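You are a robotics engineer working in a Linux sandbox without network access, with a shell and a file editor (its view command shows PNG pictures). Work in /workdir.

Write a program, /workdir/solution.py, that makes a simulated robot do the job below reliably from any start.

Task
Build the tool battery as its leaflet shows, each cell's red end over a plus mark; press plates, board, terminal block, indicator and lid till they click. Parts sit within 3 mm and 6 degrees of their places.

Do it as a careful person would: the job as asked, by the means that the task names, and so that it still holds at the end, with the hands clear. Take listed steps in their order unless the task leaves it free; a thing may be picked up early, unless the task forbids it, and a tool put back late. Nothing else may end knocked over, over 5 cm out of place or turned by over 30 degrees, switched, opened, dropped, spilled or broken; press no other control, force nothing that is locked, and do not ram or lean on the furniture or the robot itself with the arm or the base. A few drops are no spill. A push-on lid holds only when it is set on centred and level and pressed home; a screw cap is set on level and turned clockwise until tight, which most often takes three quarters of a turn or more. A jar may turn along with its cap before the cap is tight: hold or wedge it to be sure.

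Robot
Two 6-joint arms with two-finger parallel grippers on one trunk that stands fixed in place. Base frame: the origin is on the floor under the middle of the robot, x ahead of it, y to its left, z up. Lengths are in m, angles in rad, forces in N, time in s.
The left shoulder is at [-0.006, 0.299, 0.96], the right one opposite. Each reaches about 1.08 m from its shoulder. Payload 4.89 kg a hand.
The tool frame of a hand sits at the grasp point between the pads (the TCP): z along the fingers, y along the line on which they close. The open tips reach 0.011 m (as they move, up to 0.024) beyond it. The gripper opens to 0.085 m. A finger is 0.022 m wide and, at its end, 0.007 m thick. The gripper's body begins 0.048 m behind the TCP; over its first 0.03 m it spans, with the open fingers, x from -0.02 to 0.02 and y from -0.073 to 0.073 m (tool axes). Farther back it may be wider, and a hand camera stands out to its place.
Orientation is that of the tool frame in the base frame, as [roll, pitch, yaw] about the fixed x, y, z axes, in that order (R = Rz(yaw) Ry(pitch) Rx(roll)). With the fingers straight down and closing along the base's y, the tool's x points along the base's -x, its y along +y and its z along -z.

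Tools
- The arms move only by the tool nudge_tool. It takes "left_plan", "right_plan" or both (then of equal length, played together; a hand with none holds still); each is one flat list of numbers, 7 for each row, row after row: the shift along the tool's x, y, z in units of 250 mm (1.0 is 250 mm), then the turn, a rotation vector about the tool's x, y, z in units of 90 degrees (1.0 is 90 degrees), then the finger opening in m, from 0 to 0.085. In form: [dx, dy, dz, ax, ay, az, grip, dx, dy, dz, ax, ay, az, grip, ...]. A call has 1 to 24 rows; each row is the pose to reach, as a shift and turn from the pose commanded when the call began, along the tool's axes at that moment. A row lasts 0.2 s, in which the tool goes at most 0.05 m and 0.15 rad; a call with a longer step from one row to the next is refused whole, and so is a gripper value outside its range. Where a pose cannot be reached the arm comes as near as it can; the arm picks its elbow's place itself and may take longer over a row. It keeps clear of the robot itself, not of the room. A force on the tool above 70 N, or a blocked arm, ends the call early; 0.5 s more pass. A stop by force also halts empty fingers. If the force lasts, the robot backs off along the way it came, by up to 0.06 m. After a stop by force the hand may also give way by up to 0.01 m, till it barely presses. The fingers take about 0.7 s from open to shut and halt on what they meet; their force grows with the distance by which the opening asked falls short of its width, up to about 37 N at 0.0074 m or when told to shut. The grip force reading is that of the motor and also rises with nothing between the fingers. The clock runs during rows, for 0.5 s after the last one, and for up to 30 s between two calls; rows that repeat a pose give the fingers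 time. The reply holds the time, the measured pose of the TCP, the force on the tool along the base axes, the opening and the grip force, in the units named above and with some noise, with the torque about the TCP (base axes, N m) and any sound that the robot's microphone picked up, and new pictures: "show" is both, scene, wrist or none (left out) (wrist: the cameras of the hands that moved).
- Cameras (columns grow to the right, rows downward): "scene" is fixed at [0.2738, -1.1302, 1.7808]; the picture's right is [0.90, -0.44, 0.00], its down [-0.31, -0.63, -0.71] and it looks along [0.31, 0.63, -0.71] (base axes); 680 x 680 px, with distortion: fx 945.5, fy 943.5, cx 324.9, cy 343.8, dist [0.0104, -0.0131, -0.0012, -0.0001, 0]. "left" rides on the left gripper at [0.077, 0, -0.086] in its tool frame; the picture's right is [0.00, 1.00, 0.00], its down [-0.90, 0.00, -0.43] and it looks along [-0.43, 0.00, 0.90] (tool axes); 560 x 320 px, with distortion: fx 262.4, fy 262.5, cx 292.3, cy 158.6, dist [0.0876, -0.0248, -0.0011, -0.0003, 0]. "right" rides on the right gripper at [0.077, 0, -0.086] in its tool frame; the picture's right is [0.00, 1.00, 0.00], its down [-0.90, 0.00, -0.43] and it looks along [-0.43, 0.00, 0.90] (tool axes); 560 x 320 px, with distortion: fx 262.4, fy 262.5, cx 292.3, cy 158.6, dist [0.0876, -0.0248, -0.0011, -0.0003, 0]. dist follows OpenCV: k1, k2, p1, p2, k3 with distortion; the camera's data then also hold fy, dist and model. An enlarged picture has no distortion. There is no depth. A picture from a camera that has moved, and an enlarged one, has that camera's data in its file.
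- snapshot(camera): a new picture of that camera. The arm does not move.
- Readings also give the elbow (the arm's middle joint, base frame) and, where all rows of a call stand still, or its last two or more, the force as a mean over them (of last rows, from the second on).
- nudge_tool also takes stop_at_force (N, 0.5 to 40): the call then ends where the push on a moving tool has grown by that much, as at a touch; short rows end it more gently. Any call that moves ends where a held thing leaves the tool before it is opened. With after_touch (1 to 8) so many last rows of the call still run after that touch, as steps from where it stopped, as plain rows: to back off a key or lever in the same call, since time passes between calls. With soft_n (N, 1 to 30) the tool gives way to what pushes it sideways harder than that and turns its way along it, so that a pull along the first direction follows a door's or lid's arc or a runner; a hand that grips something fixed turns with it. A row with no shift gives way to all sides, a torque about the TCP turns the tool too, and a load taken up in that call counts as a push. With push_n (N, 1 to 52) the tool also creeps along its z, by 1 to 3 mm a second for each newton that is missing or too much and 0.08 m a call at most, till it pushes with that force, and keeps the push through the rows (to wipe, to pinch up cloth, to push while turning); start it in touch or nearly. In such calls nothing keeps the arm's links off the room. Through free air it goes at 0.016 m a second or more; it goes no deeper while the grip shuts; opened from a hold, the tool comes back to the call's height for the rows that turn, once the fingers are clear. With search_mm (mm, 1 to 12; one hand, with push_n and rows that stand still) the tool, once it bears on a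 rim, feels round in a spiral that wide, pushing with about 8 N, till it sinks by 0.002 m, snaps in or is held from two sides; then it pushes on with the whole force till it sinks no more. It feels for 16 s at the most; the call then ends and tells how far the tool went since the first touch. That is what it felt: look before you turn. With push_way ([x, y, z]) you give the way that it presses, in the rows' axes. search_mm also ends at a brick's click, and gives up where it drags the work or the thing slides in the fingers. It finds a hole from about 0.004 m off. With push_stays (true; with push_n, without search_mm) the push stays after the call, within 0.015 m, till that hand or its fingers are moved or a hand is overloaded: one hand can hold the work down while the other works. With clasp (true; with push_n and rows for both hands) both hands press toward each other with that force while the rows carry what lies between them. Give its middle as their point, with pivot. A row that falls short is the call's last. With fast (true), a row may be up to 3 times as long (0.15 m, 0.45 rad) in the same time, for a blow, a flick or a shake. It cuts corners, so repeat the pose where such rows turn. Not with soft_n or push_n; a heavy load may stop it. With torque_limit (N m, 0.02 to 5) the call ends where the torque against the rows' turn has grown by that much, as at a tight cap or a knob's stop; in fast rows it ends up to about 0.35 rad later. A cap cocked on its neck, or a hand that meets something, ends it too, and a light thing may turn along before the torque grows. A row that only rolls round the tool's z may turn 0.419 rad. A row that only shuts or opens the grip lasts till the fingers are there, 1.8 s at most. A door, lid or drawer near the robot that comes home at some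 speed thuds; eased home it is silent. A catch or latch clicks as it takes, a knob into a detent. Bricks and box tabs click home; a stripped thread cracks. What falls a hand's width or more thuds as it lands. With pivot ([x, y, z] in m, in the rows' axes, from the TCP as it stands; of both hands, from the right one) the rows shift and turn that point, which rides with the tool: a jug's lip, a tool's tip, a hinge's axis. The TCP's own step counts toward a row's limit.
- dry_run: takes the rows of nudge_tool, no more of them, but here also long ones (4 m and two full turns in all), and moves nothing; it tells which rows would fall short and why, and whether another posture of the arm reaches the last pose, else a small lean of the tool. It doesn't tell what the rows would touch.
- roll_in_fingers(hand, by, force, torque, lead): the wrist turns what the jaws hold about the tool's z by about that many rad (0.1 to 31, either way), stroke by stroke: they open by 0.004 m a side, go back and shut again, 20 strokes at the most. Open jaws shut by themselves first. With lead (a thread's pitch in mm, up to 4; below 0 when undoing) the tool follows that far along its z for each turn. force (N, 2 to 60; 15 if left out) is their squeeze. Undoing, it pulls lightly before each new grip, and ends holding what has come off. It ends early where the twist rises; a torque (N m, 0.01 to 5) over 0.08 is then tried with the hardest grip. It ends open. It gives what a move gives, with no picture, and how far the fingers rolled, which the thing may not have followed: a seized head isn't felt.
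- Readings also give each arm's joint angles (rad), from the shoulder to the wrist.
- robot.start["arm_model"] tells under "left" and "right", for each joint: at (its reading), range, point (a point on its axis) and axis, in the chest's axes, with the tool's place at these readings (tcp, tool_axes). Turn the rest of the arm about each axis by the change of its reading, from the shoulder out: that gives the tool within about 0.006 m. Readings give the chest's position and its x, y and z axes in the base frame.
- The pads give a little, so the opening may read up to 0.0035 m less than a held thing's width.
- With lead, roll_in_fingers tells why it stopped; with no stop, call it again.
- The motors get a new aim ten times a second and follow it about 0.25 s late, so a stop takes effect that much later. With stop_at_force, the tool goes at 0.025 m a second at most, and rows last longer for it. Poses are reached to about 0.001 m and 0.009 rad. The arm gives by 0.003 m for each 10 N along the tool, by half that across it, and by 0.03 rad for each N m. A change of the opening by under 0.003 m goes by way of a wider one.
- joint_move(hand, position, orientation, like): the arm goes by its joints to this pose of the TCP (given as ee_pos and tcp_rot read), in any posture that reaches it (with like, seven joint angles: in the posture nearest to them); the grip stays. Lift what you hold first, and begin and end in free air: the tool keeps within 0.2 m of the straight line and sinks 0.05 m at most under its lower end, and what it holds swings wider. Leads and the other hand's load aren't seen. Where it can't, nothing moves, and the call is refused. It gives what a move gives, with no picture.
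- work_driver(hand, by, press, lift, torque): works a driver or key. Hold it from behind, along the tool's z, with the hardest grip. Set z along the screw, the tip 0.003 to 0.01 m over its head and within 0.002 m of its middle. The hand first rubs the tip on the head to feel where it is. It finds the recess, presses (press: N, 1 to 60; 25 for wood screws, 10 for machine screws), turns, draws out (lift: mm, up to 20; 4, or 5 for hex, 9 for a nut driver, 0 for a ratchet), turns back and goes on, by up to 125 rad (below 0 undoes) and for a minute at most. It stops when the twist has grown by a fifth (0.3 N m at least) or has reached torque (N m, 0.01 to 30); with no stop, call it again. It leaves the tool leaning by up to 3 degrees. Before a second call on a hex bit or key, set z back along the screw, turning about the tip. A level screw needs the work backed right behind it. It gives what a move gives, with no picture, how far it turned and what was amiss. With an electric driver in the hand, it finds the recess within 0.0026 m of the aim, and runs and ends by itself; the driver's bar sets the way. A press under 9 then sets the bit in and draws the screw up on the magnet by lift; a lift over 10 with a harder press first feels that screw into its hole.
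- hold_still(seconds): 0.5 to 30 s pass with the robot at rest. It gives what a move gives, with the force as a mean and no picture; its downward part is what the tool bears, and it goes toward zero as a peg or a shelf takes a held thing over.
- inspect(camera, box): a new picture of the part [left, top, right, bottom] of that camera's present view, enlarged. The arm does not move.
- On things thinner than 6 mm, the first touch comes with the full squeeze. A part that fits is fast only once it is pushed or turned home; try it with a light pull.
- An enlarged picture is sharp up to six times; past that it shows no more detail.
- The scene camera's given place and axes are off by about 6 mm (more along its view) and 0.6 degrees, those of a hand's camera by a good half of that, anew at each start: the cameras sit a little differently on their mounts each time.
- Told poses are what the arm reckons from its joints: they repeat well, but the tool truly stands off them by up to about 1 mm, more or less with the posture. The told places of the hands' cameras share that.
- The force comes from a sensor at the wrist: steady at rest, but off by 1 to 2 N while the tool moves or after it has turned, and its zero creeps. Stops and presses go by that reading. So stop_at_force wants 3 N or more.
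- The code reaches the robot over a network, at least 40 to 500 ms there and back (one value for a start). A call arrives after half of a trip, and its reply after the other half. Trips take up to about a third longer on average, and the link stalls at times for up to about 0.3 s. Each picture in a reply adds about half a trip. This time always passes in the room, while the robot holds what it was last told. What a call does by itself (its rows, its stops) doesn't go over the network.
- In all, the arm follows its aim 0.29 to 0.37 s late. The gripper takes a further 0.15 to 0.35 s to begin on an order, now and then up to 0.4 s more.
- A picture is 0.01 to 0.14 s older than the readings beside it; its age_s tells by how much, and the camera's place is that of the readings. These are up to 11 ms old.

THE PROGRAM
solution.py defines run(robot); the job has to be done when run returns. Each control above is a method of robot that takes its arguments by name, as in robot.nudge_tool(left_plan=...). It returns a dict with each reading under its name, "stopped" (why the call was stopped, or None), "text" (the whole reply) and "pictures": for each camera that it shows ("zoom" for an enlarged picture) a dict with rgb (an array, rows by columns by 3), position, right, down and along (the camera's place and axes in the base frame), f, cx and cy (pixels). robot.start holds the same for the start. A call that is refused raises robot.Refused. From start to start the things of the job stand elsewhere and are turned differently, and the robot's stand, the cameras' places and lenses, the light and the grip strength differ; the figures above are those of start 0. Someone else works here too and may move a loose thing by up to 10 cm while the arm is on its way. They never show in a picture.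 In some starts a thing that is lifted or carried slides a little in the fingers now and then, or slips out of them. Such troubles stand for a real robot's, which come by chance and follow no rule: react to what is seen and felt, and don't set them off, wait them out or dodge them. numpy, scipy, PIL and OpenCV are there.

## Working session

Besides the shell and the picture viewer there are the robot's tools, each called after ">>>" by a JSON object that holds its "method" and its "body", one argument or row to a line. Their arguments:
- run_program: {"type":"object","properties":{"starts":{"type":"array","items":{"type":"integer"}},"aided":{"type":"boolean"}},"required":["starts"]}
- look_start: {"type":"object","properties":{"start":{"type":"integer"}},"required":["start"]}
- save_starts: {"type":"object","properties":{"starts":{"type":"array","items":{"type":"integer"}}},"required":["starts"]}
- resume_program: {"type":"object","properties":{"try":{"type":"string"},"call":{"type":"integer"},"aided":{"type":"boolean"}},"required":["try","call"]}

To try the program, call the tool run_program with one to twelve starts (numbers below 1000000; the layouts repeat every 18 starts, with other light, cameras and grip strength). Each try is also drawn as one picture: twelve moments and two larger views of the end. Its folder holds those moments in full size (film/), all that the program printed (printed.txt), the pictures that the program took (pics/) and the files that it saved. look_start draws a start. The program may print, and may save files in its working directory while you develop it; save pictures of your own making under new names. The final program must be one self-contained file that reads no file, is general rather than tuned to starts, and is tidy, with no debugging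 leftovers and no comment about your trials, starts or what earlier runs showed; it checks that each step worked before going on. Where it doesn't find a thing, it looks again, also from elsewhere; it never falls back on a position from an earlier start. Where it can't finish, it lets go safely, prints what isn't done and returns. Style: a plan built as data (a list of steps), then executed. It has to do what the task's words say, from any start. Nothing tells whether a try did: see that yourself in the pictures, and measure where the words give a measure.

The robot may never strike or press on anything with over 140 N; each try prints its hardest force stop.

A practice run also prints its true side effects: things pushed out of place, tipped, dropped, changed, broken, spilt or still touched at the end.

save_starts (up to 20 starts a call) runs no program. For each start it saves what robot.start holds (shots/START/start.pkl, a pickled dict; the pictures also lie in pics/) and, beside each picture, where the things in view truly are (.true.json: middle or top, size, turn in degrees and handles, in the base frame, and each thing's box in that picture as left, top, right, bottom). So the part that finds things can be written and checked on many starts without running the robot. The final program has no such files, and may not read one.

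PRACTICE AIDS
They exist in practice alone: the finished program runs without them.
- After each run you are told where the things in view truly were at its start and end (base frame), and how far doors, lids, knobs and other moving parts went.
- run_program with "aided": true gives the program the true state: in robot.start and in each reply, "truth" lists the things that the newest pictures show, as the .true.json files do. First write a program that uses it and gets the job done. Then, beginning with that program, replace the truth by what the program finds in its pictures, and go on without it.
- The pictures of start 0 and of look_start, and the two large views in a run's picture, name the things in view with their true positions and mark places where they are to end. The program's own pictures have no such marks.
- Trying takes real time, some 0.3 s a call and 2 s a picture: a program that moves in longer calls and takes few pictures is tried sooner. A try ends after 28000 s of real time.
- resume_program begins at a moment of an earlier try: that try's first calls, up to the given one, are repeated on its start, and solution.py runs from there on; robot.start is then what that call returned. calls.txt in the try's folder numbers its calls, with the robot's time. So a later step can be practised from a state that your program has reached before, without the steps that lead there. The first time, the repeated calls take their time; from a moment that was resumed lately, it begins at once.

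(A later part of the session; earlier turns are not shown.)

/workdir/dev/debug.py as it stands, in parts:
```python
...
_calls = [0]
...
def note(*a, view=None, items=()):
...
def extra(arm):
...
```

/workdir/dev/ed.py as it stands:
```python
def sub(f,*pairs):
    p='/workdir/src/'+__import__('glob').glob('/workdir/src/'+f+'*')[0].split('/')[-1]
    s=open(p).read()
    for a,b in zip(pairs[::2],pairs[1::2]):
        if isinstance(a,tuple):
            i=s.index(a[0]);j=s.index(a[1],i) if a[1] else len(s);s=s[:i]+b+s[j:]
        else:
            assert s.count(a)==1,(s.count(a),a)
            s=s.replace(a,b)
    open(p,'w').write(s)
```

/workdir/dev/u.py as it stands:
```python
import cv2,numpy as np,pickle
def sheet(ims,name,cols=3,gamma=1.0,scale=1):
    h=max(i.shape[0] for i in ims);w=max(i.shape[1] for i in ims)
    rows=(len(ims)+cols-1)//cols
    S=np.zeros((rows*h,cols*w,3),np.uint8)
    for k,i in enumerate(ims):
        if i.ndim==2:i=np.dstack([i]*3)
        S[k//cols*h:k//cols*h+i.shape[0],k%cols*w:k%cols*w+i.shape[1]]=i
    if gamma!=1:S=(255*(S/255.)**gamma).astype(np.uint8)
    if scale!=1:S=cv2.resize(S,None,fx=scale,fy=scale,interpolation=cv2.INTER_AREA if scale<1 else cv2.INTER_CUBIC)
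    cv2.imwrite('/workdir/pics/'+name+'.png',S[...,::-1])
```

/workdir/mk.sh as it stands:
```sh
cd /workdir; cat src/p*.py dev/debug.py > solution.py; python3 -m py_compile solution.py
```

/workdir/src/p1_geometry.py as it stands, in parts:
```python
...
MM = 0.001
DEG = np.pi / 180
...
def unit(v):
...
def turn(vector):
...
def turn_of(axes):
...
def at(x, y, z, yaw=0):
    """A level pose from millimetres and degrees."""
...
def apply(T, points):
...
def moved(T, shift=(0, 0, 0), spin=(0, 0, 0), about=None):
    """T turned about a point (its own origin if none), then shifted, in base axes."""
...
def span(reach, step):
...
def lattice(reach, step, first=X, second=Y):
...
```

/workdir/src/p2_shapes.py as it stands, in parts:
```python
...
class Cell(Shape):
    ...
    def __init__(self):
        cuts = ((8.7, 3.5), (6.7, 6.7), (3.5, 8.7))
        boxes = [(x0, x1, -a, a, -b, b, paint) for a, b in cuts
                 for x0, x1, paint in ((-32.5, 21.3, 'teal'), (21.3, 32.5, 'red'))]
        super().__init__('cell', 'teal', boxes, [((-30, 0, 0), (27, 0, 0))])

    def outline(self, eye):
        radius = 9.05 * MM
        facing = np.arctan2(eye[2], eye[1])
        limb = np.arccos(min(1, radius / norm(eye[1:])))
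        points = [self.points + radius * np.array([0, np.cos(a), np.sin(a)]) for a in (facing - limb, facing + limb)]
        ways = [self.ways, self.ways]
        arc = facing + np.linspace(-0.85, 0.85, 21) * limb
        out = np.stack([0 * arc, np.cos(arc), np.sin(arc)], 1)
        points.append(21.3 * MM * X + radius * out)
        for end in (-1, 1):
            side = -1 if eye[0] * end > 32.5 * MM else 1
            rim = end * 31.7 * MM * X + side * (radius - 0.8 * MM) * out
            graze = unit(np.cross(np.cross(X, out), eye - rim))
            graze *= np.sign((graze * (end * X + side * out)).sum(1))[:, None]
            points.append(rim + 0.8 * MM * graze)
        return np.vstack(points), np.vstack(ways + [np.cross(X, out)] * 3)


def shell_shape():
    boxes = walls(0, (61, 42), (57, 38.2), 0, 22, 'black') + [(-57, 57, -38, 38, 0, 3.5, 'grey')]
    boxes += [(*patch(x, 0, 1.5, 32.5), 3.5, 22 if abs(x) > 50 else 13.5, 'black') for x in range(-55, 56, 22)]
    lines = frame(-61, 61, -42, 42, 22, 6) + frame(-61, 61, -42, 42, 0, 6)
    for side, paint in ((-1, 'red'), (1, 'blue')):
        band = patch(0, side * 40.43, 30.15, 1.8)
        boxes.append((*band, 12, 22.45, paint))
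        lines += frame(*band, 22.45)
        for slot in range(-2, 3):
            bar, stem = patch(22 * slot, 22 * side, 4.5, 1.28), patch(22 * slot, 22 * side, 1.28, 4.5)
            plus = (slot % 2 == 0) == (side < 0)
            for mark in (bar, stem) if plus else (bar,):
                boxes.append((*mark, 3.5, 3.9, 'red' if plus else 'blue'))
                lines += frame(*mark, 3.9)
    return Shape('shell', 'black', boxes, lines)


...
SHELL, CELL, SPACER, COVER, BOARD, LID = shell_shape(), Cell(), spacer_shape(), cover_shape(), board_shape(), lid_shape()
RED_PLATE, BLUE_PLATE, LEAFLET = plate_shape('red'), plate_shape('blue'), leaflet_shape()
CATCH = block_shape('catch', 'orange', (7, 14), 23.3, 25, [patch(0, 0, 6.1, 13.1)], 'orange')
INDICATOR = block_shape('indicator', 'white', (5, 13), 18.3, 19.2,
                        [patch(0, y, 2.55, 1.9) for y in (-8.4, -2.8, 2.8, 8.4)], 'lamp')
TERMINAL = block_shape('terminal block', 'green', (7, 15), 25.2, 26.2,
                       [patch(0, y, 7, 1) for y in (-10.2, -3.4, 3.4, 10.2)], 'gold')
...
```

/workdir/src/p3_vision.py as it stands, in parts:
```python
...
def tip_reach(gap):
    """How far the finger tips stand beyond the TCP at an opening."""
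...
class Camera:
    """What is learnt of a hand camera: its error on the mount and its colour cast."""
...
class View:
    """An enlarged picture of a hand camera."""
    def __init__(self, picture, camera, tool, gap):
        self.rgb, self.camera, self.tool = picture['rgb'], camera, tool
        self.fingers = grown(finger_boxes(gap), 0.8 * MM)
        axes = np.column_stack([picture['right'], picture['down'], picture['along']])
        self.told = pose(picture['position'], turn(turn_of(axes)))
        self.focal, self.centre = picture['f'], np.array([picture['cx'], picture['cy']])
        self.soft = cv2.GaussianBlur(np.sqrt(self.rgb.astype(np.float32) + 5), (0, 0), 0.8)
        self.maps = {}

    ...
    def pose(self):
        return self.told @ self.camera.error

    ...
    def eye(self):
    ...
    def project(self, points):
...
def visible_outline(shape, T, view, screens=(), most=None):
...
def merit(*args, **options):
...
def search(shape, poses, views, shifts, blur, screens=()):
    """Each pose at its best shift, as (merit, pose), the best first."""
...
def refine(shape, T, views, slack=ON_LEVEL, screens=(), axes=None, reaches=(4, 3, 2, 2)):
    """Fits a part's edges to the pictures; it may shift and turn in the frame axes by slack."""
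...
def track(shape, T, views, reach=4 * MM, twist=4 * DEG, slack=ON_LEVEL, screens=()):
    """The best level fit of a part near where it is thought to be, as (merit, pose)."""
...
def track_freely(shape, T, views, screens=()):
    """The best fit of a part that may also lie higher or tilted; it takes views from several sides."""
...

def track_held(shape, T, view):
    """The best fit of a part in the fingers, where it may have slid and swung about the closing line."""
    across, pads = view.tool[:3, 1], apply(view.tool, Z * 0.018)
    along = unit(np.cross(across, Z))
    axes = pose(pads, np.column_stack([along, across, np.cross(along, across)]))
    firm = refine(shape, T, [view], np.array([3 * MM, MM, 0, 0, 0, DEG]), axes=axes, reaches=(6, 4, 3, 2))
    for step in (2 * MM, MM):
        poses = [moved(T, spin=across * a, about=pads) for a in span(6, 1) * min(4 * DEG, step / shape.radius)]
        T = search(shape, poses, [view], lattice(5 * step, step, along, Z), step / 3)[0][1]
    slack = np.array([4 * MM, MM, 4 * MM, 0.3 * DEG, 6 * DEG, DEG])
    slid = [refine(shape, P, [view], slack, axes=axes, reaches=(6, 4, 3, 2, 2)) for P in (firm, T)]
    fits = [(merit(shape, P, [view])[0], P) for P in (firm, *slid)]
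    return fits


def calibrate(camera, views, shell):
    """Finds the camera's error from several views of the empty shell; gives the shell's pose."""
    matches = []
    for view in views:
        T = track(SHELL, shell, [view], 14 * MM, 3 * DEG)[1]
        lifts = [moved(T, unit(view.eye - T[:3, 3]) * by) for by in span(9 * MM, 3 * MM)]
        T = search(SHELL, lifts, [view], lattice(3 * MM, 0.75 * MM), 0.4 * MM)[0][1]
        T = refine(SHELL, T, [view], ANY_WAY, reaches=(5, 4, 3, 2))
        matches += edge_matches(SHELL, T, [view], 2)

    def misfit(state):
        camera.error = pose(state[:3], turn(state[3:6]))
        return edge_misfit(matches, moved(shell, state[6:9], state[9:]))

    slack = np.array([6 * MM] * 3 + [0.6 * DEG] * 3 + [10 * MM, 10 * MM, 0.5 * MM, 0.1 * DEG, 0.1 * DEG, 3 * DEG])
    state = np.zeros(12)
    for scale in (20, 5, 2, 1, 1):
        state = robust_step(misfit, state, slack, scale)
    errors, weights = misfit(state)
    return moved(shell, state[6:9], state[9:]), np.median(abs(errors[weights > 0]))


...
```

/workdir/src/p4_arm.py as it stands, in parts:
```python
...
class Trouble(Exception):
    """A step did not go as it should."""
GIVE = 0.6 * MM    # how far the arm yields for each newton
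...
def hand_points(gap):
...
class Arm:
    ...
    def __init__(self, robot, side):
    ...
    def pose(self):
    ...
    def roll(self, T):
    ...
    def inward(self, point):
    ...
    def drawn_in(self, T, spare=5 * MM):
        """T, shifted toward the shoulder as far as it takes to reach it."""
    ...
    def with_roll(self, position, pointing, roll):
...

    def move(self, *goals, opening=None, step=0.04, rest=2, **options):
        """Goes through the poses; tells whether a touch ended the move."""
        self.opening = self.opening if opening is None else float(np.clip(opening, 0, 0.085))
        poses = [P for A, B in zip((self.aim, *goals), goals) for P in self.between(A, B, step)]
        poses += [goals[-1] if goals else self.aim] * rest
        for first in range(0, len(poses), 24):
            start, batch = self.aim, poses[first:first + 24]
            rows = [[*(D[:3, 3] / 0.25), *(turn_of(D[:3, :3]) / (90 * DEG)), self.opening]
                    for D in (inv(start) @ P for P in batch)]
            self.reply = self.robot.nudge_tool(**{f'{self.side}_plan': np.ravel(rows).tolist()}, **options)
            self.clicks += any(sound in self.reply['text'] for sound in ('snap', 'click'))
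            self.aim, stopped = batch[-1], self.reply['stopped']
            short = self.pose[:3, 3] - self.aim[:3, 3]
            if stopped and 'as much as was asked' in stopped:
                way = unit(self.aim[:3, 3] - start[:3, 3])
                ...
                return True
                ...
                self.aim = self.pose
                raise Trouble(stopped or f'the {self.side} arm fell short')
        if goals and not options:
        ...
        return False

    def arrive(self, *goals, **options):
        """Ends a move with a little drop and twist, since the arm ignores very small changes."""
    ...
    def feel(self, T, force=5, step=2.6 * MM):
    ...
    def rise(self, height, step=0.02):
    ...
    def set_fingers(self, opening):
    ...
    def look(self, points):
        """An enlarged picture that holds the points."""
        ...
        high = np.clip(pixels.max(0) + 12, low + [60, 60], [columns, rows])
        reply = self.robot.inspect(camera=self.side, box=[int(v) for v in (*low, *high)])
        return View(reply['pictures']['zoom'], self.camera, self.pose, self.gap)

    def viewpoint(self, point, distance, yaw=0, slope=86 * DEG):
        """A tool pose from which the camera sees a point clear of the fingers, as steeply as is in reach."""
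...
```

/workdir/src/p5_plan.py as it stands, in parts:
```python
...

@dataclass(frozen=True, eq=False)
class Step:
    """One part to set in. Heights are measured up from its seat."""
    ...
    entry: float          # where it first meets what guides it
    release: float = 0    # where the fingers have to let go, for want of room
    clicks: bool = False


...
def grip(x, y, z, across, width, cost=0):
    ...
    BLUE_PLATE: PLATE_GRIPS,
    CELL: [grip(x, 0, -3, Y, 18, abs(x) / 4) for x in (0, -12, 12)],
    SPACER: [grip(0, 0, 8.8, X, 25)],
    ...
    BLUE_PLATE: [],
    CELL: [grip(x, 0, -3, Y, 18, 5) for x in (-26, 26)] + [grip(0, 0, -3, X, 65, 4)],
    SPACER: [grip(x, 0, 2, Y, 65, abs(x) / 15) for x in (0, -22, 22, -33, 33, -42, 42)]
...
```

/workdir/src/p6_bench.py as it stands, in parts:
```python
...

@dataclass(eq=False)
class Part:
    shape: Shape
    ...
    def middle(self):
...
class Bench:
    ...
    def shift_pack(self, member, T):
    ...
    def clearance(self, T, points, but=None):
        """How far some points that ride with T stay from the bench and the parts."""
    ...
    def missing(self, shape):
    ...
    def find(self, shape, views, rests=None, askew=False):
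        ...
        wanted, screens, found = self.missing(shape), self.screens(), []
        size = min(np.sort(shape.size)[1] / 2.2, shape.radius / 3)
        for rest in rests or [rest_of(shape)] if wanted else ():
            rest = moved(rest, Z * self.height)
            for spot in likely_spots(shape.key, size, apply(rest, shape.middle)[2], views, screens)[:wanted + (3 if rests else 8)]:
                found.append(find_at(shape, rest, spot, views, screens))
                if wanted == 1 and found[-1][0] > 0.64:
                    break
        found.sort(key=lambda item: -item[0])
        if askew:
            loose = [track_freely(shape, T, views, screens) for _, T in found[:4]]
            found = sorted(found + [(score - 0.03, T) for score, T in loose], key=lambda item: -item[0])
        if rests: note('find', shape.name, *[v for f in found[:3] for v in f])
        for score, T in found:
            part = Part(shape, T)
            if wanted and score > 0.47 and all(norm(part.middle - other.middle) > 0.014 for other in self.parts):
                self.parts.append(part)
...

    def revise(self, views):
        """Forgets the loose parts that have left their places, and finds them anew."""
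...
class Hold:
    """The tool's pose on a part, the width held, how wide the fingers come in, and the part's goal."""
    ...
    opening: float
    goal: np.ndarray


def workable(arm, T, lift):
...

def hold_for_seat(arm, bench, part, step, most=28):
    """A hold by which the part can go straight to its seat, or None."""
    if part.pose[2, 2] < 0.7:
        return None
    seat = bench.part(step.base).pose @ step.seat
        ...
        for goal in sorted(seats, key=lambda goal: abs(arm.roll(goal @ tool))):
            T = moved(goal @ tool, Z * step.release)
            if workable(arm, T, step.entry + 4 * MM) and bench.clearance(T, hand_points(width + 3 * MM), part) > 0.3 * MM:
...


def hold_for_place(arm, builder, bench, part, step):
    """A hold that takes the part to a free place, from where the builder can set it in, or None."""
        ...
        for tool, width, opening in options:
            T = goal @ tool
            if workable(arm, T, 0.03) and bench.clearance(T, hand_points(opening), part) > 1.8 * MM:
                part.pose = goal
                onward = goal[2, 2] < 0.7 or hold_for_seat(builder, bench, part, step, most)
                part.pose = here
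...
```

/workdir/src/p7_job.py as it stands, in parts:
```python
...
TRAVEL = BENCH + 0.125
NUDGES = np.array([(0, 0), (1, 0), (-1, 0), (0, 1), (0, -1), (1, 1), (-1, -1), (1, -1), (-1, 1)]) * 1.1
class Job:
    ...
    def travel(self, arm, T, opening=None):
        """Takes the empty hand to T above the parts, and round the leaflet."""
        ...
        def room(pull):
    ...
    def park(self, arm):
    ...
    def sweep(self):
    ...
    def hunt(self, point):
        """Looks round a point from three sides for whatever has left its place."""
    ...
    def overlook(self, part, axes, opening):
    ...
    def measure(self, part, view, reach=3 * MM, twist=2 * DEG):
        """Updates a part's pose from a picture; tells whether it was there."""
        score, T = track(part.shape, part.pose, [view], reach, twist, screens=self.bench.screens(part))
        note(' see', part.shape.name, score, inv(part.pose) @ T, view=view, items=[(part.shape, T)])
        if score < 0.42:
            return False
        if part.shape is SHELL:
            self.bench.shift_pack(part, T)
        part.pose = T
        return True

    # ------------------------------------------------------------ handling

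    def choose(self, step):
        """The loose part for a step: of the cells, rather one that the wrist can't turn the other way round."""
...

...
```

View /workdir/pics/sv.png

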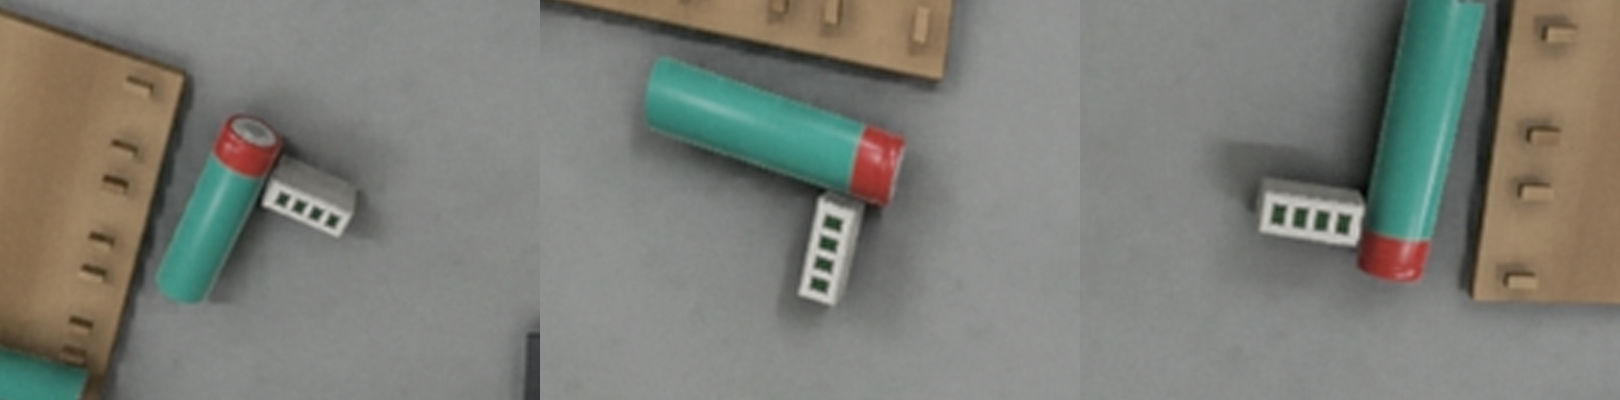

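```bash
cd /workdir/dev && python3 - <<'EOF'
from ed import sub
sub('p2',("        boxes = [(x0, x1, -a, a, -b, b, paint)","def shell_shape"),'''        boxes = [(x0, x1, -a, a, -b, b, paint) for a, b in cuts
                 for x0, x1, paint in ((-32.5, 21.7, 'teal'), (21.7, 32.5, 'red'))]
        super().__init__('cell', 'teal', boxes, [((-30, 0, 0), (27, 0, 0))])

    def outline(self, eye):
        radius = 9.1 * MM
        facing = np.arctan2(eye[2], eye[1])
        limb = np.arccos(min(1, radius / norm(eye[1:])))
        points = [self.points + radius * np.array([0, np.cos(a), np.sin(a)]) for a in (facing - limb, facing + limb)]
        arc = facing + np.linspace(-0.85, 0.85, 21) * limb
        out = np.stack([0 * arc, np.cos(arc), np.sin(arc)], 1)
        points.append(21.7 * MM * X + radius * out)
        for end, length, rounding in ((-1, 32.5 * MM, 0.7 * MM), (1, 32 * MM, 1.3 * MM)):
            beyond = eye[0] * end - length
            side = -1 if beyond > 0 else 1
            rim = end * (length - rounding) * X + side * (radius - rounding) * out
            graze = unit(np.cross(np.cross(X, out), eye - rim))
            graze *= np.sign((graze * (end * X + side * out)).sum(1))[:, None]
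            points.append(rim + rounding * graze)
            if beyond > 0.3 * norm(eye):
                points += [end * 32.4 * MM * X + half * 6.95 * MM * out for half in (-1, 1)]
        return np.vstack(points), np.vstack([self.ways] * 2 + [np.cross(X, out)] * (len(points) - 2))


''')
sub('p3',("        axes = np.column_stack([picture['right']","        self.focal"),"",
"return self.told @ self.camera.error","return self.tool @ Camera.MOUNT @ self.camera.error",
("def track_held","def calibrate"),'''def track_held(shape, T, view, slid):
    """The best fit of a part in the fingers; one that has slid may also have swung about the closing line."""
    across, pads = view.tool[:3, 1], apply(view.tool, Z * 0.018)
    along = unit(np.cross(across, Z))
    axes = pose(pads, np.column_stack([along, across, np.cross(along, across)]))
    starts = [T]
    for step in (2 * MM, MM) if slid else ():
        poses = [moved(starts[-1], spin=across * a, about=pads) for a in span(6, 1) * min(4 * DEG, step / shape.radius)]
        starts.append(search(shape, poses, [view], lattice(5 * step, step, along, Z), step / 3)[0][1])
    slack = np.array([4 * MM, MM, 3 * MM * slid, 0.3 * DEG * slid, 5 * DEG * slid, DEG])
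    fits = [refine(shape, P, [view], slack, axes=axes, reaches=(6, 4, 3, 2, 2)) for P in starts[::2]]
    return max(((merit(shape, P, [view])[0] - 0.04 * k, P) for k, P in enumerate(fits)), key=lambda item: item[0])


def pixels_apart(shape, A, B, view):
    """How far a part's edges move across themselves in a picture from one pose to another."""
    points, ways, _ = visible_outline(shape, A, view)
    pixels = view.project(apply(A, points))
    normal = unit(view.project(apply(A, points + ways * MM)) - pixels)[:, ::-1] * [1, -1]
    return np.percentile(abs(((view.project(apply(B, points)) - pixels) * normal).sum(1)), 95) if len(points) else np.inf


''',"[6 * MM] * 3 + [0.6 * DEG] * 3","[6 * MM] * 3 + [DEG] * 3")
sub('p5',("    release: float = 0 ","@dataclass(frozen=True, eq=False)\nclass Grip"),'''    press: tuple          # the point of it that a finger tip may press, in millimetres
    clicks: bool = False


def cell_steps(layer, height, entry):
    """Five cells; the plus marks lie at the red plate in the first, third and fifth trough."""
    return [Step(f'{layer} cell {slot + 3}', CELL, SHELL, at(22 * slot, 0, height, 90 if slot % 2 else -90), entry, (0, 0, 9))
            for slot in range(-2, 3)]


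PLAN = [
    Step('red plate', RED_PLATE, SHELL, at(0, -35.3, 3.8), 19 * MM, (0, 0, 39), clicks=True),
    Step('blue plate', BLUE_PLATE, SHELL, at(0, 35.3, 3.8, 180), 19 * MM, (0, 0, 39), clicks=True),
    *cell_steps('lower', 12.8, 39 * MM),
    Step('spacer', SPACER, SHELL, at(0, 0, 17), 26 * MM, (0, 0, 7)),
    *cell_steps('upper', 33.4, 18.5 * MM),
    Step('cover', COVER, SHELL, at(0, 0, 37), 6 * MM, (-7, 0, 8)),
    Step('board', BOARD, COVER, at(-7, 0, 8), 9.5 * MM, (-2, 0, 15), clicks=True),
    Step('catch', CATCH, COVER, at(45, 0, 8), 9.5 * MM, (0, 0, 25)),
    Step('indicator', INDICATOR, BOARD, at(-26, 0, 2), 5 * MM, (0, 0, 19), clicks=True),
    Step('terminal block', TERMINAL, BOARD, at(22, 0, 2), 5 * MM, (0, 0, 26), clicks=True),
    Step('lid', LID, SHELL, at(0, 0, 22), 23.5 * MM, (-9, 0, 43), clicks=True),
]


''',"CELL: [grip(x, 0, -3, Y, 18, abs(x) / 4) for x in (0, -12, 12)],","CELL: [grip(x, 0, z, Y, 18, abs(x) / 4 + 6.5 + z) for x in (0, -12, 12) for z in (-6.5, -3)],",
"[grip(0, 0, -3, X, 65, 4)]","[grip(0, 0, -3, X, 65, 4), grip(0, 0, 1.5, Y, 18, 30)]")
sub('p4',"            self.reply = self.robot.nudge_tool(**{f'{self.side}_plan': np.ravel(rows).tolist()}, **options)\n            self.clicks += any(sound in self.reply['text'] for sound in ('snap', 'click'))\n",
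"            self.hear(self.robot.nudge_tool(**{f'{self.side}_plan': np.ravel(rows).tolist()}, **options))\n",
"    def move(self,",'''    def hear(self, reply):
        self.reply = {**self.reply, **reply}
        self.clicks += any(sound in reply['text'] for sound in ('snap', 'click'))

    def move(self,''',
("        reply = self.robot.inspect","    def viewpoint"),'''        self.hear(self.robot.inspect(camera=self.side, box=[int(v) for v in (*low, *high)]))
        return View(self.reply['pictures']['zoom'], self.camera, self.pose, self.gap)

''')
sub('p6',"    goal: np.ndarray\n","    goal: np.ndarray\n    looks: np.ndarray = None    # how the part looked in the fingers, as a pose in the tool frame\n",
("            T = moved(goal @ tool, Z * step.release)","    return None"),'''            T = goal @ tool
            if workable(arm, T, step.entry + 4 * MM) and release_height(bench, part, T, width) <= MOST_FALL.get(part.shape, 0):
                return Hold(tool, width, opening, goal)
''',
"def hold_for_seat(",'''def release_height(bench, part, T, width):
    """How far above T the fingers have to open, for want of room."""
    points = hand_points(width + PLAY)
    return next((z for z in np.arange(0, 0.025, 1.5 * MM) if bench.clearance(moved(T, Z * z), points, part) > 0.8 * MM), 1)


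def hold_for_seat(''',
"@dataclass(eq=False)\nclass Hold","PLAY = 3.5 * MM    # by how much the fingers open to let go inside the pack\nMOST_FALL = {CELL: 19 * MM}\n\n\n@dataclass(eq=False)\nclass Hold",
("        found.sort(key=lambda item: -item[0])\n        if askew","        for score, T in found:\n            part = Part"),'''        found = ranked(found)
        if askew:
            found = ranked(found + [track_freely(shape, T, views, screens) for _, T in found[:4]])
        if rests and found: note('find', shape.name, *[v for f in found[:3] for v in f])
''',
"        size = min(np.sort(shape.size)[1] / 2.2, shape.radius / 3)\n",'''        size = min(np.sort(shape.size)[1] / 2.2, shape.radius / 3)

        def doubt(T):
            level = np.isclose(abs(T[2, :3]).max(), 1, atol=1e-7)
            return 0 if not rests else 0.05 * (1 - T[2, 2]) + 0.03 * (not level)

        def ranked(fits):
            fits = [fit for fit in fits if all(norm(apply(fit[1], shape.middle) - other.middle) > 0.012 for other in self.parts)]
            return sorted(fits, key=lambda fit: doubt(fit[1]) - fit[0])

''',"if wanted == 1 and found[-1][0] > 0.64:","if wanted == 1 and found[-1][0] > 0.64 and ranked(found[-1:]):",
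"> 0.014 for other in self.parts","> 0.012 for other in self.parts")
sub('p7',("    def choose(self","def run"),'''    def seat(self, step):
        return self.bench.part(step.base).pose @ step.seat

    def off_seat(self, step, part):
        """How far a part lies from a step's seat: sideways, upward, and turned."""
        D = inv(self.seat(step)) @ part.pose
        shift = apply(D, part.shape.middle) - part.shape.middle
        turns = [norm(turn_of(D[:3, :3] @ turn(Z * np.pi * k))) for k in range(1 + part.shape.two_way)]
        return norm(shift[:2]), shift[2], min(turns)

    def in_seat(self, step, part):
        aside, up, turned = self.off_seat(step, part)
        return aside < 2.5 * MM and abs(up) < 2.5 * MM and turned < 5 * DEG

    def choose(self, step):
        """The loose part for a step: one that lies on the pack, else one that the wrist can turn only this way round."""
        arm, bench = self.arm, self.bench
        loose = [part for part in bench.parts if part.shape is step.shape and not part.built]
        if not loose:
            raise Trouble(f'no {step.shape.name} is in sight')
        flipped = replace(step, seat=step.seat @ at(0, 0, 0, 180))

        def rank(part):
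            distance = norm((part.middle - bench.part(SHELL).middle)[:2])
            return (distance > 0.07, not hold_for_seat(arm, bench, part, step),
                    bool(hold_for_seat(arm, bench, part, flipped)), distance)

        return min(loose, key=rank) if loose[1:] else loose[0]

    def take(self, arm, part, hold):
        """Looks at a part once more, grips it and checks the width between the fingers."""
        if arm is self.arm:
            view = self.overlook(part, (part.pose @ hold.tool)[:3, :3], hold.opening)
        else:
            self.travel(self.arm, self.arm.viewpoint(part.middle, 0.26))
            view = self.arm.look(part.corners)
        self.measure(part, view, 6 * MM, 6 * DEG)
        tool = part.pose @ hold.tool
        above = arm.drawn_in(moved(tool, Z * (part.top + 4 * MM - apply(tool, hand_points(hold.opening))[:, 2].min())), 2 * MM)
        if arm is not self.arm:
            self.park(self.arm)
            self.travel(arm, moved(above, Z * 4 * MM), hold.opening)
        arm.arrive(above)
        arm.feel(tool, 5, 4 * MM)
        if norm(arm.pose[:3, 3] - tool[:3, 3]) > 3 * MM:
            raise Trouble(f'something is in the way at the {part.shape.name}')
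        arm.set_fingers(0)
        note(' gap', arm.gap * 1e3, arm.force, inv(tool) @ arm.pose)
        if not hold.matches(arm.gap):
            arm.set_fingers(hold.opening)
            raise Trouble(f'the fingers did not get the {part.shape.name}')
        missed = (inv(part.pose) @ arm.pose - hold.tool)[:3, 3]
        hold.tool = moved(hold.tool, missed * (1 - abs(hold.tool[:3, 1])))
        self.in_hand = arm, hold, part.pose
        part.pose = arm.pose @ inv(hold.tool)

    def size_up(self, part, hold):
        """Measures a freshly gripped part in the fingers."""
        view = self.arm.look(part.corners)
        score, T = track(part.shape, part.pose, [view], 3 * MM, DEG)
        score, T = track_held(part.shape, T, view, slid=False)
        looks = track_held(part.shape, T, view, slid=True)[1]
        note(' got', score, inv(part.pose) @ T, inv(T) @ looks, view=view, items=[(part.shape, T), (part.shape, looks)])
        if score < 0.4:
            raise Trouble(f'the {part.shape.name} sits wrongly in the fingers')
        part.pose, hold.tool, hold.looks = T, inv(T) @ view.tool, inv(view.tool) @ looks

    def mind_slide(self, part, hold):
        """Looks whether the held part has slid since the last look, and allows for it."""
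        view = self.arm.look(apply(self.arm.pose @ inv(hold.tool), part.shape.corners))
        before = view.tool @ hold.looks
        score, now = track_held(part.shape, before, view, slid=True)
        apart = pixels_apart(part.shape, before, now, view)
        note(' hand', score, 'px', apart, inv(before) @ now, view=view, items=[(part.shape, before), (part.shape, now)])
        if score < 0.4:
            raise Trouble(f'the {part.shape.name} has slid too far in the fingers')
        if apart > 1:
            hold.tool, hold.looks = hold.tool @ hold.looks @ inv(now) @ view.tool, inv(view.tool) @ now
        part.pose = view.tool @ inv(hold.tool)
        return apart > 1

    def carry(self, arm, part, hold, T):
        """Lifts the held part just clear of what lies on its way, and brings the tool to T from above."""
        start, hang = arm.aim, arm.aim[2, 3] - min(part.bottom, apply(arm.aim, hand_points(hold.opening))[:, 2].min())
        line = np.linspace(start[:2, 3], T[:2, 3], 30)
        tops = [other.top for other in self.bench.parts if other is not part and other.shape is not LEAFLET
                and norm(line - other.middle[:2], axis=1).min() < other.shape.radius + part.shape.radius + 0.03]
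        height = max(T[2, 3], max([self.bench.height + 0.02, part.bottom, *tops]) + 0.012 + hang)
        arm.move(arm.drawn_in(moved(start, Z * 12 * MM), MM), step=6 * MM, rest=0)
        arm.move(*(arm.drawn_in(moved(P, Z * (height - P[2, 3]))) for P in (start, T)), arm.drawn_in(T, 2 * MM), step=0.025)
        part.pose = arm.pose @ inv(hold.tool)

    def let_go(self, arm, part, hold, play):
        part.pose, self.in_hand = arm.pose @ inv(hold.tool), None
        arm.set_fingers(hold.width + play)
        arm.rise(0.03, 0.015)

    def set_down(self, arm, part, hold):
        tool = hold.goal @ hold.tool
        self.carry(arm, part, hold, moved(tool, Z * 0.028))
        arm.feel(moved(tool, -Z * 3 * MM), 3, 3 * MM)
        note(' down', inv(tool) @ arm.pose, arm.force)
        self.let_go(arm, part, hold, hold.opening - hold.width)

    def bring(self, part, step):
        """Moves a part that can't be set in as it lies to a free place, with whichever arm can."""
        for arm in (self.arm, self.helper):
            hold = hold_for_place(arm, self.arm, self.bench, part, step)
            if hold:
                note(' bring', arm.side, hold.tool, hold.goal)
                self.take(arm, part, hold)
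                self.set_down(arm, part, hold)
                part.pose = hold.goal
                if arm is self.helper:
                    self.park(arm)
                return
        raise Trouble(f'neither hand can take the {part.shape.name} as it lies')

    def line_up(self, step, part, hold):
        """Hovers over the pack, or beside it with a part that would hide it, and measures the seat anew."""
        arm, bench = self.arm, self.bench
        base = bench.part(step.base)
        seat = inv(base.pose) @ hold.goal
        clear = max(other.top for other in bench.pack) + 0.012 - Part(part.shape, hold.goal).bottom
        hover = moved(hold.goal @ hold.tool, Z * clear)
        if part.shape in (SPACER, COVER, LID):
            hover = moved(hover, hover[:3, 1] * 0.085 * np.sign(hover[:3, 1] @ arm.inward(hover[:3, 3])))
        self.carry(arm, part, hold, hover)
        self.mind_slide(part, hold)
        self.measure(base, arm.look(base.corners))
        hold.goal = base.pose @ seat
        arm.move(arm.drawn_in(moved(hold.goal @ hold.tool, Z * clear)), step=0.025, rest=0)

    def set_in(self, step, part, hold):
        """Lowers the part into its seat; where it meets a rim, it tries again a little to one side."""
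        arm, height = self.arm, step.entry
        for nudge in NUDGES:
            goal = hold.goal @ at(*nudge, 0)
            for _ in range(3):
                release = min(release_height(self.bench, part, hold.goal @ hold.tool, hold.width), 0.022)
                arm.arrive(moved(goal @ hold.tool, Z * (max(height, release) + 4 * MM)), step=0.015)
                if not self.mind_slide(part, hold):
                    break
            tool = goal @ hold.tool
            touched = arm.feel(moved(tool, Z * (release or -4 * MM)))
            height = arm.pose[2, 3] - tool[2, 3]
            note(' in', touched, release * 1e3, inv(hold.goal) @ arm.pose @ inv(hold.tool), arm.force, arm.clicks)
            if arm.clicks or height < release + 2.2 * MM:
                break
            arm.rise(4 * MM)
        else:
            raise Trouble(f'the {step.name} does not go in')
        if step.clicks and not release:
            self.push_home(tool)
        self.ease()
        self.let_go(arm, part, hold, PLAY)
        part.pose = hold.goal

    def push_home(self, tool):
        arm = self.arm
        for force in (12, 22, 34):
            if not arm.clicks:
                touched = arm.feel(moved(tool, -Z * (2 * MM + GIVE * force)), force)
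                note(' push', force, touched, inv(tool) @ arm.pose, arm.force, arm.clicks)

    def ease(self):
        """Takes back a push that is still on."""
        arm = self.arm
        if arm.force[2] > 3:
            arm.rise(max(MM, arm.pose[2, 3] - arm.aim[2, 3] - MM))
            note(' eased', arm.force)

    def press(self, step, part):
        """Presses a part that lies in its seat with the shut finger tips."""
        arm = self.arm
        point = apply(self.seat(step), np.array(step.press) * MM) + Z * tip_reach(0)
        tools = [pose(point, (self.seat(step) @ at(0, 0, 0, yaw))[:3, :3] * [1, -1, -1]) for yaw in (90, -90)]
        tool = min(tools, key=lambda T: abs(arm.roll(T)))
        self.travel(arm, moved(tool, Z * (part.top - point[2] + 0.032)), 0)
        arm.feel(moved(tool, -Z * 5 * MM), 6)
        note(' press', inv(tool) @ arm.pose, arm.force, arm.clicks)
        if step.clicks and arm.pose[2, 3] - tool[2, 3] < 5 * MM:
            self.push_home(tool)
        self.ease()
        arm.rise(0.02)

    def check(self, step, part):
        """Looks whether the part lies in its seat."""
        arm, bench = self.arm, self.bench
        shell, base = bench.part(SHELL), bench.part(step.base)
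        pack = Part(SHELL, moved(shell.pose, Z * (part.top - shell.top)))
        view = self.overlook(pack, arm.with_roll(shell.middle, -Z, arm.roll(arm.aim))[:3, :3], 0.085)
        for member in dict.fromkeys((shell, base, part)):
            self.measure(member, view)
        note(' off', *np.array(self.off_seat(step, part)) / [MM, MM, DEG])
        if not self.in_seat(step, part):
            raise Trouble(f'the {step.name} is not in its seat')
        if step.clicks and not arm.clicks:
            raise Trouble(f'the {step.name} has not clicked')

    def attempt(self, step):
        arm, bench = self.arm, self.bench
        part = self.sought = self.choose(step)
        aside, up, turned = self.off_seat(step, part)
        if aside < 3 * MM and turned < 15 * DEG and not self.pressed:
            self.pressed = True
            self.press(step, part)
            part.pose = self.seat(step)
        else:
            self.pressed = False
            while not (hold := hold_for_seat(arm, bench, part, step)):
                self.bring(part, step)
            note(' hold', hold.tool)
            self.take(arm, part, hold)
            self.size_up(part, hold)
            self.line_up(step, part, hold)
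            self.set_in(step, part, hold)
            if step.clicks and not arm.clicks:
                self.press(step, part)
        self.check(step, part)
        part.built = True

    def recover(self, step):
        """Empties the hands, and finds out where things now lie."""
        bench, part = self.bench, self.sought
        point = part.middle if part else None
        if self.in_hand:
            arm, hold, hold.goal = self.in_hand
            note(' recover', arm.pose, arm.gap * 1e3, extra(arm))
            if hold.matches(arm.gap):
                self.set_down(arm, part, hold)
            point, self.in_hand = arm.pose[:3, 3], None
        if self.helper.aim[2, 3] < TRAVEL + 0.1:
            self.park(self.helper)
        self.arm.rise(0.03)
        if part:
            bench.parts.remove(part)
            self.hunt(point)
        if bench.missing(step.shape):
            bench.revise(self.sweep())

    def do(self, step):
        self.arm.clicks, self.pressed = 0, False
        for _ in range(5):
            try:
                self.sought = None
                return self.attempt(step)
            except Trouble as trouble:
                print(f'{step.name}: {str(trouble)[-80:]}')
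                note('TROUBLE', step.name, trouble, f'call{_calls[0]}')
                self.recover(step)
        raise SystemExit


''',
('''        if score < 0.42:
            return False''',"    # ------------------------------------------------------------ handling"),'''        if score < 0.42:
            raise Trouble(f'the {part.shape.name} is not where it was')
        if part.shape is SHELL:
            self.bench.shift_pack(part, T)
        part.pose = T

''',"; tells whether it was there","")
sub('p6',"    looks: np.ndarray = None    # how the part looked in the fingers, as a pose in the tool frame\n",'''    looks: np.ndarray = None    # how the part looked in the fingers, as a pose in the tool frame

    def matches(self, gap):
        return gap > 1.2 * MM and -3.6 * MM < gap - self.width < 1.8 * MM
''')
EOF
cd .. && sed -i "s/raise Trouble(stopped or f'the {self.side} arm fell short')/raise Trouble(stopped.split(': ')[-1].split(';')[0] if stopped else f'the {self.side} arm fell short')/" src/p4_arm.py && sh mk.sh && python3 - <<'EOF'
import sys;sys.path.insert(0,'dev')
from lib import *
for s in range(0,18,2):
    st=pickle.load(open(f'shots/{s}/start.pkl','rb'));p=st['pictures']['right']
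    T=pose(st['right_ee_pos'],Rotation.from_euler('xyz',st['right_tcp_rot']).as_matrix())
    E=inv(T@Camera.MOUNT)@pose(p['position'],np.column_stack([p['right'],p['down'],p['along']]))
    print(s,(E[:3,3]*1e3).round(1),(turn_of(E[:3,:3])/DEG).round(2))
EOF
```

```text
0 [-0.3  0.2  0.4] [ 0.04  0.04 -0.03]
2 [-0.1  0.   0.4] [-0.17 -0.04 -0.08]
4 [-0.5 -0.   0.5] [-0.12  0.05 -0.12]
6 [ 0.1 -0.1  0.4] [-0.13  0.07 -0.01]
8 [-0.1  0.3  0.6] [-0.1  -0.07 -0.03]
10 [ 0.4 -0.8 -0. ] [-0.2   0.01 -0.1 ]
12 [ 0.8 -0.3  0. ] [ 0.01 -0.    0.01]
14 [-0.6 -0.1  0.5] [-0.17 -0.06  0.08]
16 [ 0.3 -0.6 -0. ] [-0.09 -0.08  0.02]
```

>>> {"method": "run_program", "body": {
  "starts": [21]
}}

```text
start 21: the program ran to its end; ended at 278 s after 70 calls; force stops 0; side effects: none; picture: runs/012_start21/film.png
truly, at the start (base frame, m): black pack shell middle [0.872, -0.301, 0.751], turned -175.0 degrees; teal cell middle [0.646, 0.096, 0.755], turned -84.0 degrees; teal cell middle [0.65, 0.061, 0.755], turned -84.0 degrees; teal cell middle [0.654, 0.025, 0.755], turned -84.0 degrees; teal cell middle [0.658, -0.011, 0.755], turned -84.0 degrees; teal cell middle [0.661, -0.047, 0.755], turned -84.0 degrees; teal cell middle [0.666, -0.405, 0.755], turned -101.0 degrees; teal cell middle [0.659, -0.441, 0.755], turned -101.0 degrees; teal cell middle [0.653, -0.476, 0.755], turned -101.0 degrees; teal cell middle [0.646, -0.512, 0.755], turned -101.0 degrees; teal cell middle [0.639, -0.547, 0.755], turned -101.0 degrees; ribbed cell spacer middle [0.783, -0.129, 0.748], turned -44.0 degrees; black cell cover middle [0.889, -0.498, 0.749], turned 9.0 degrees; orange release catch middle [0.703, -0.261, 0.752], turned -148.0 degrees; red contact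 plate middle [0.758, 0.041, 0.765], turned -74.0 degrees; blue contact plate middle [0.797, 0.052, 0.765], turned -74.0 degrees
truly, at the end (base frame, m): black pack shell middle [0.872, -0.302, 0.751], turned -174.0 degrees; teal cell middle [0.646, 0.096, 0.755], turned -84.0 degrees; teal cell middle [0.65, 0.061, 0.755], turned -84.0 degrees; teal cell middle [0.654, 0.025, 0.755], turned -84.0 degrees; teal cell middle [0.658, -0.011, 0.755], turned -84.0 degrees; teal cell middle [0.661, -0.047, 0.755], turned -84.0 degrees; teal cell middle [0.666, -0.405, 0.755], turned -101.0 degrees; teal cell middle [0.659, -0.441, 0.755], turned -101.0 degrees; teal cell middle [0.653, -0.476, 0.755], turned -101.0 degrees; teal cell middle [0.646, -0.512, 0.755], turned -101.0 degrees; teal cell middle [0.639, -0.547, 0.755], turned -101.0 degrees; ribbed cell spacer middle [0.783, -0.129, 0.748], turned -44.0 degrees; black cell cover middle [0.889, -0.498, 0.749], turned 9.0 degrees; orange release catch middle [0.703, -0.261, 0.752], turned -148.0 degrees; red contact plate middle [0.855, -0.233, 0.742], turned -171.0 degrees; blue contact plate middle [0.797, 0.052, 0.765], turned -75.0 degrees
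red plate: the held thing left the tool
red plate: neither hand can take the red plate as it lies
red plate: neither hand can take the red plate as it lies
red plate: neither hand can take the red plate as it lies
red plate: neither hand can take the red plate as it lies
```

```bash
cd /workdir && cat runs/012*/log.txt | grep -v '^ hold\|^ gap\|^ see\|^found\|^hunt' | cut -c1-130
```

```text
calib .19 <1.1 .9 -8.8|-.4 .2 .4> <871.5 -301.1 739.7|0 0 -175.2>
== red plate 49.30 call23
 got .62 <2.9 .1 0|0 0 -.6> <.2 .1 1.1|.1 0 0> v2
TROUBLE red plate the held thing left the tool call31
 recover <871.0 -265.8 822.9|-8.1 179.8 -.3> .00 stopped in row 19 (right hand): the held thing left the tool; the commanded pose 
find red plate .63 <857.6 -252.5 741.7|8.7 -123.1 -123.1> .63 <857.6 -252.5 741.9|-89.8 -6.4 6.4> .63 <857.6 -251.7 743.9|-101.0 -
TROUBLE red plate neither hand can take the red plate as it lies call38
find red plate .66 <857.3 -252.5 741.7|8.8 -123.0 -123.0> .65 <851.7 -213.9 741.9|-8.9 123.0 -123.0> .62 <852.1 -214.4 734.9|76.7 
TROUBLE red plate neither hand can take the red plate as it lies call46
find red plate .66 <856.9 -252.4 741.7|8.8 -123.1 -123.1> .65 <851.3 -213.8 741.9|-8.7 123.1 -123.1> .64 <851.5 -213.5 738.9|-8.2 
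TROUBLE red plate neither hand can take the red plate as it lies call54
find red plate .67 <856.8 -252.9 741.7|8.8 -123.0 -123.0> .65 <851.3 -214.3 741.9|-8.8 123.0 -123.0> .62 <852.1 -214.7 735.3|-7.5 
TROUBLE red plate neither hand can take the red plate as it lies call62
find red plate .67 <856.9 -252.4 741.7|8.7 -123.1 -123.1> .65 <851.3 -213.8 741.9|-8.7 123.1 -123.1> .64 <851.9 -213.9 737.2|80.8 
```

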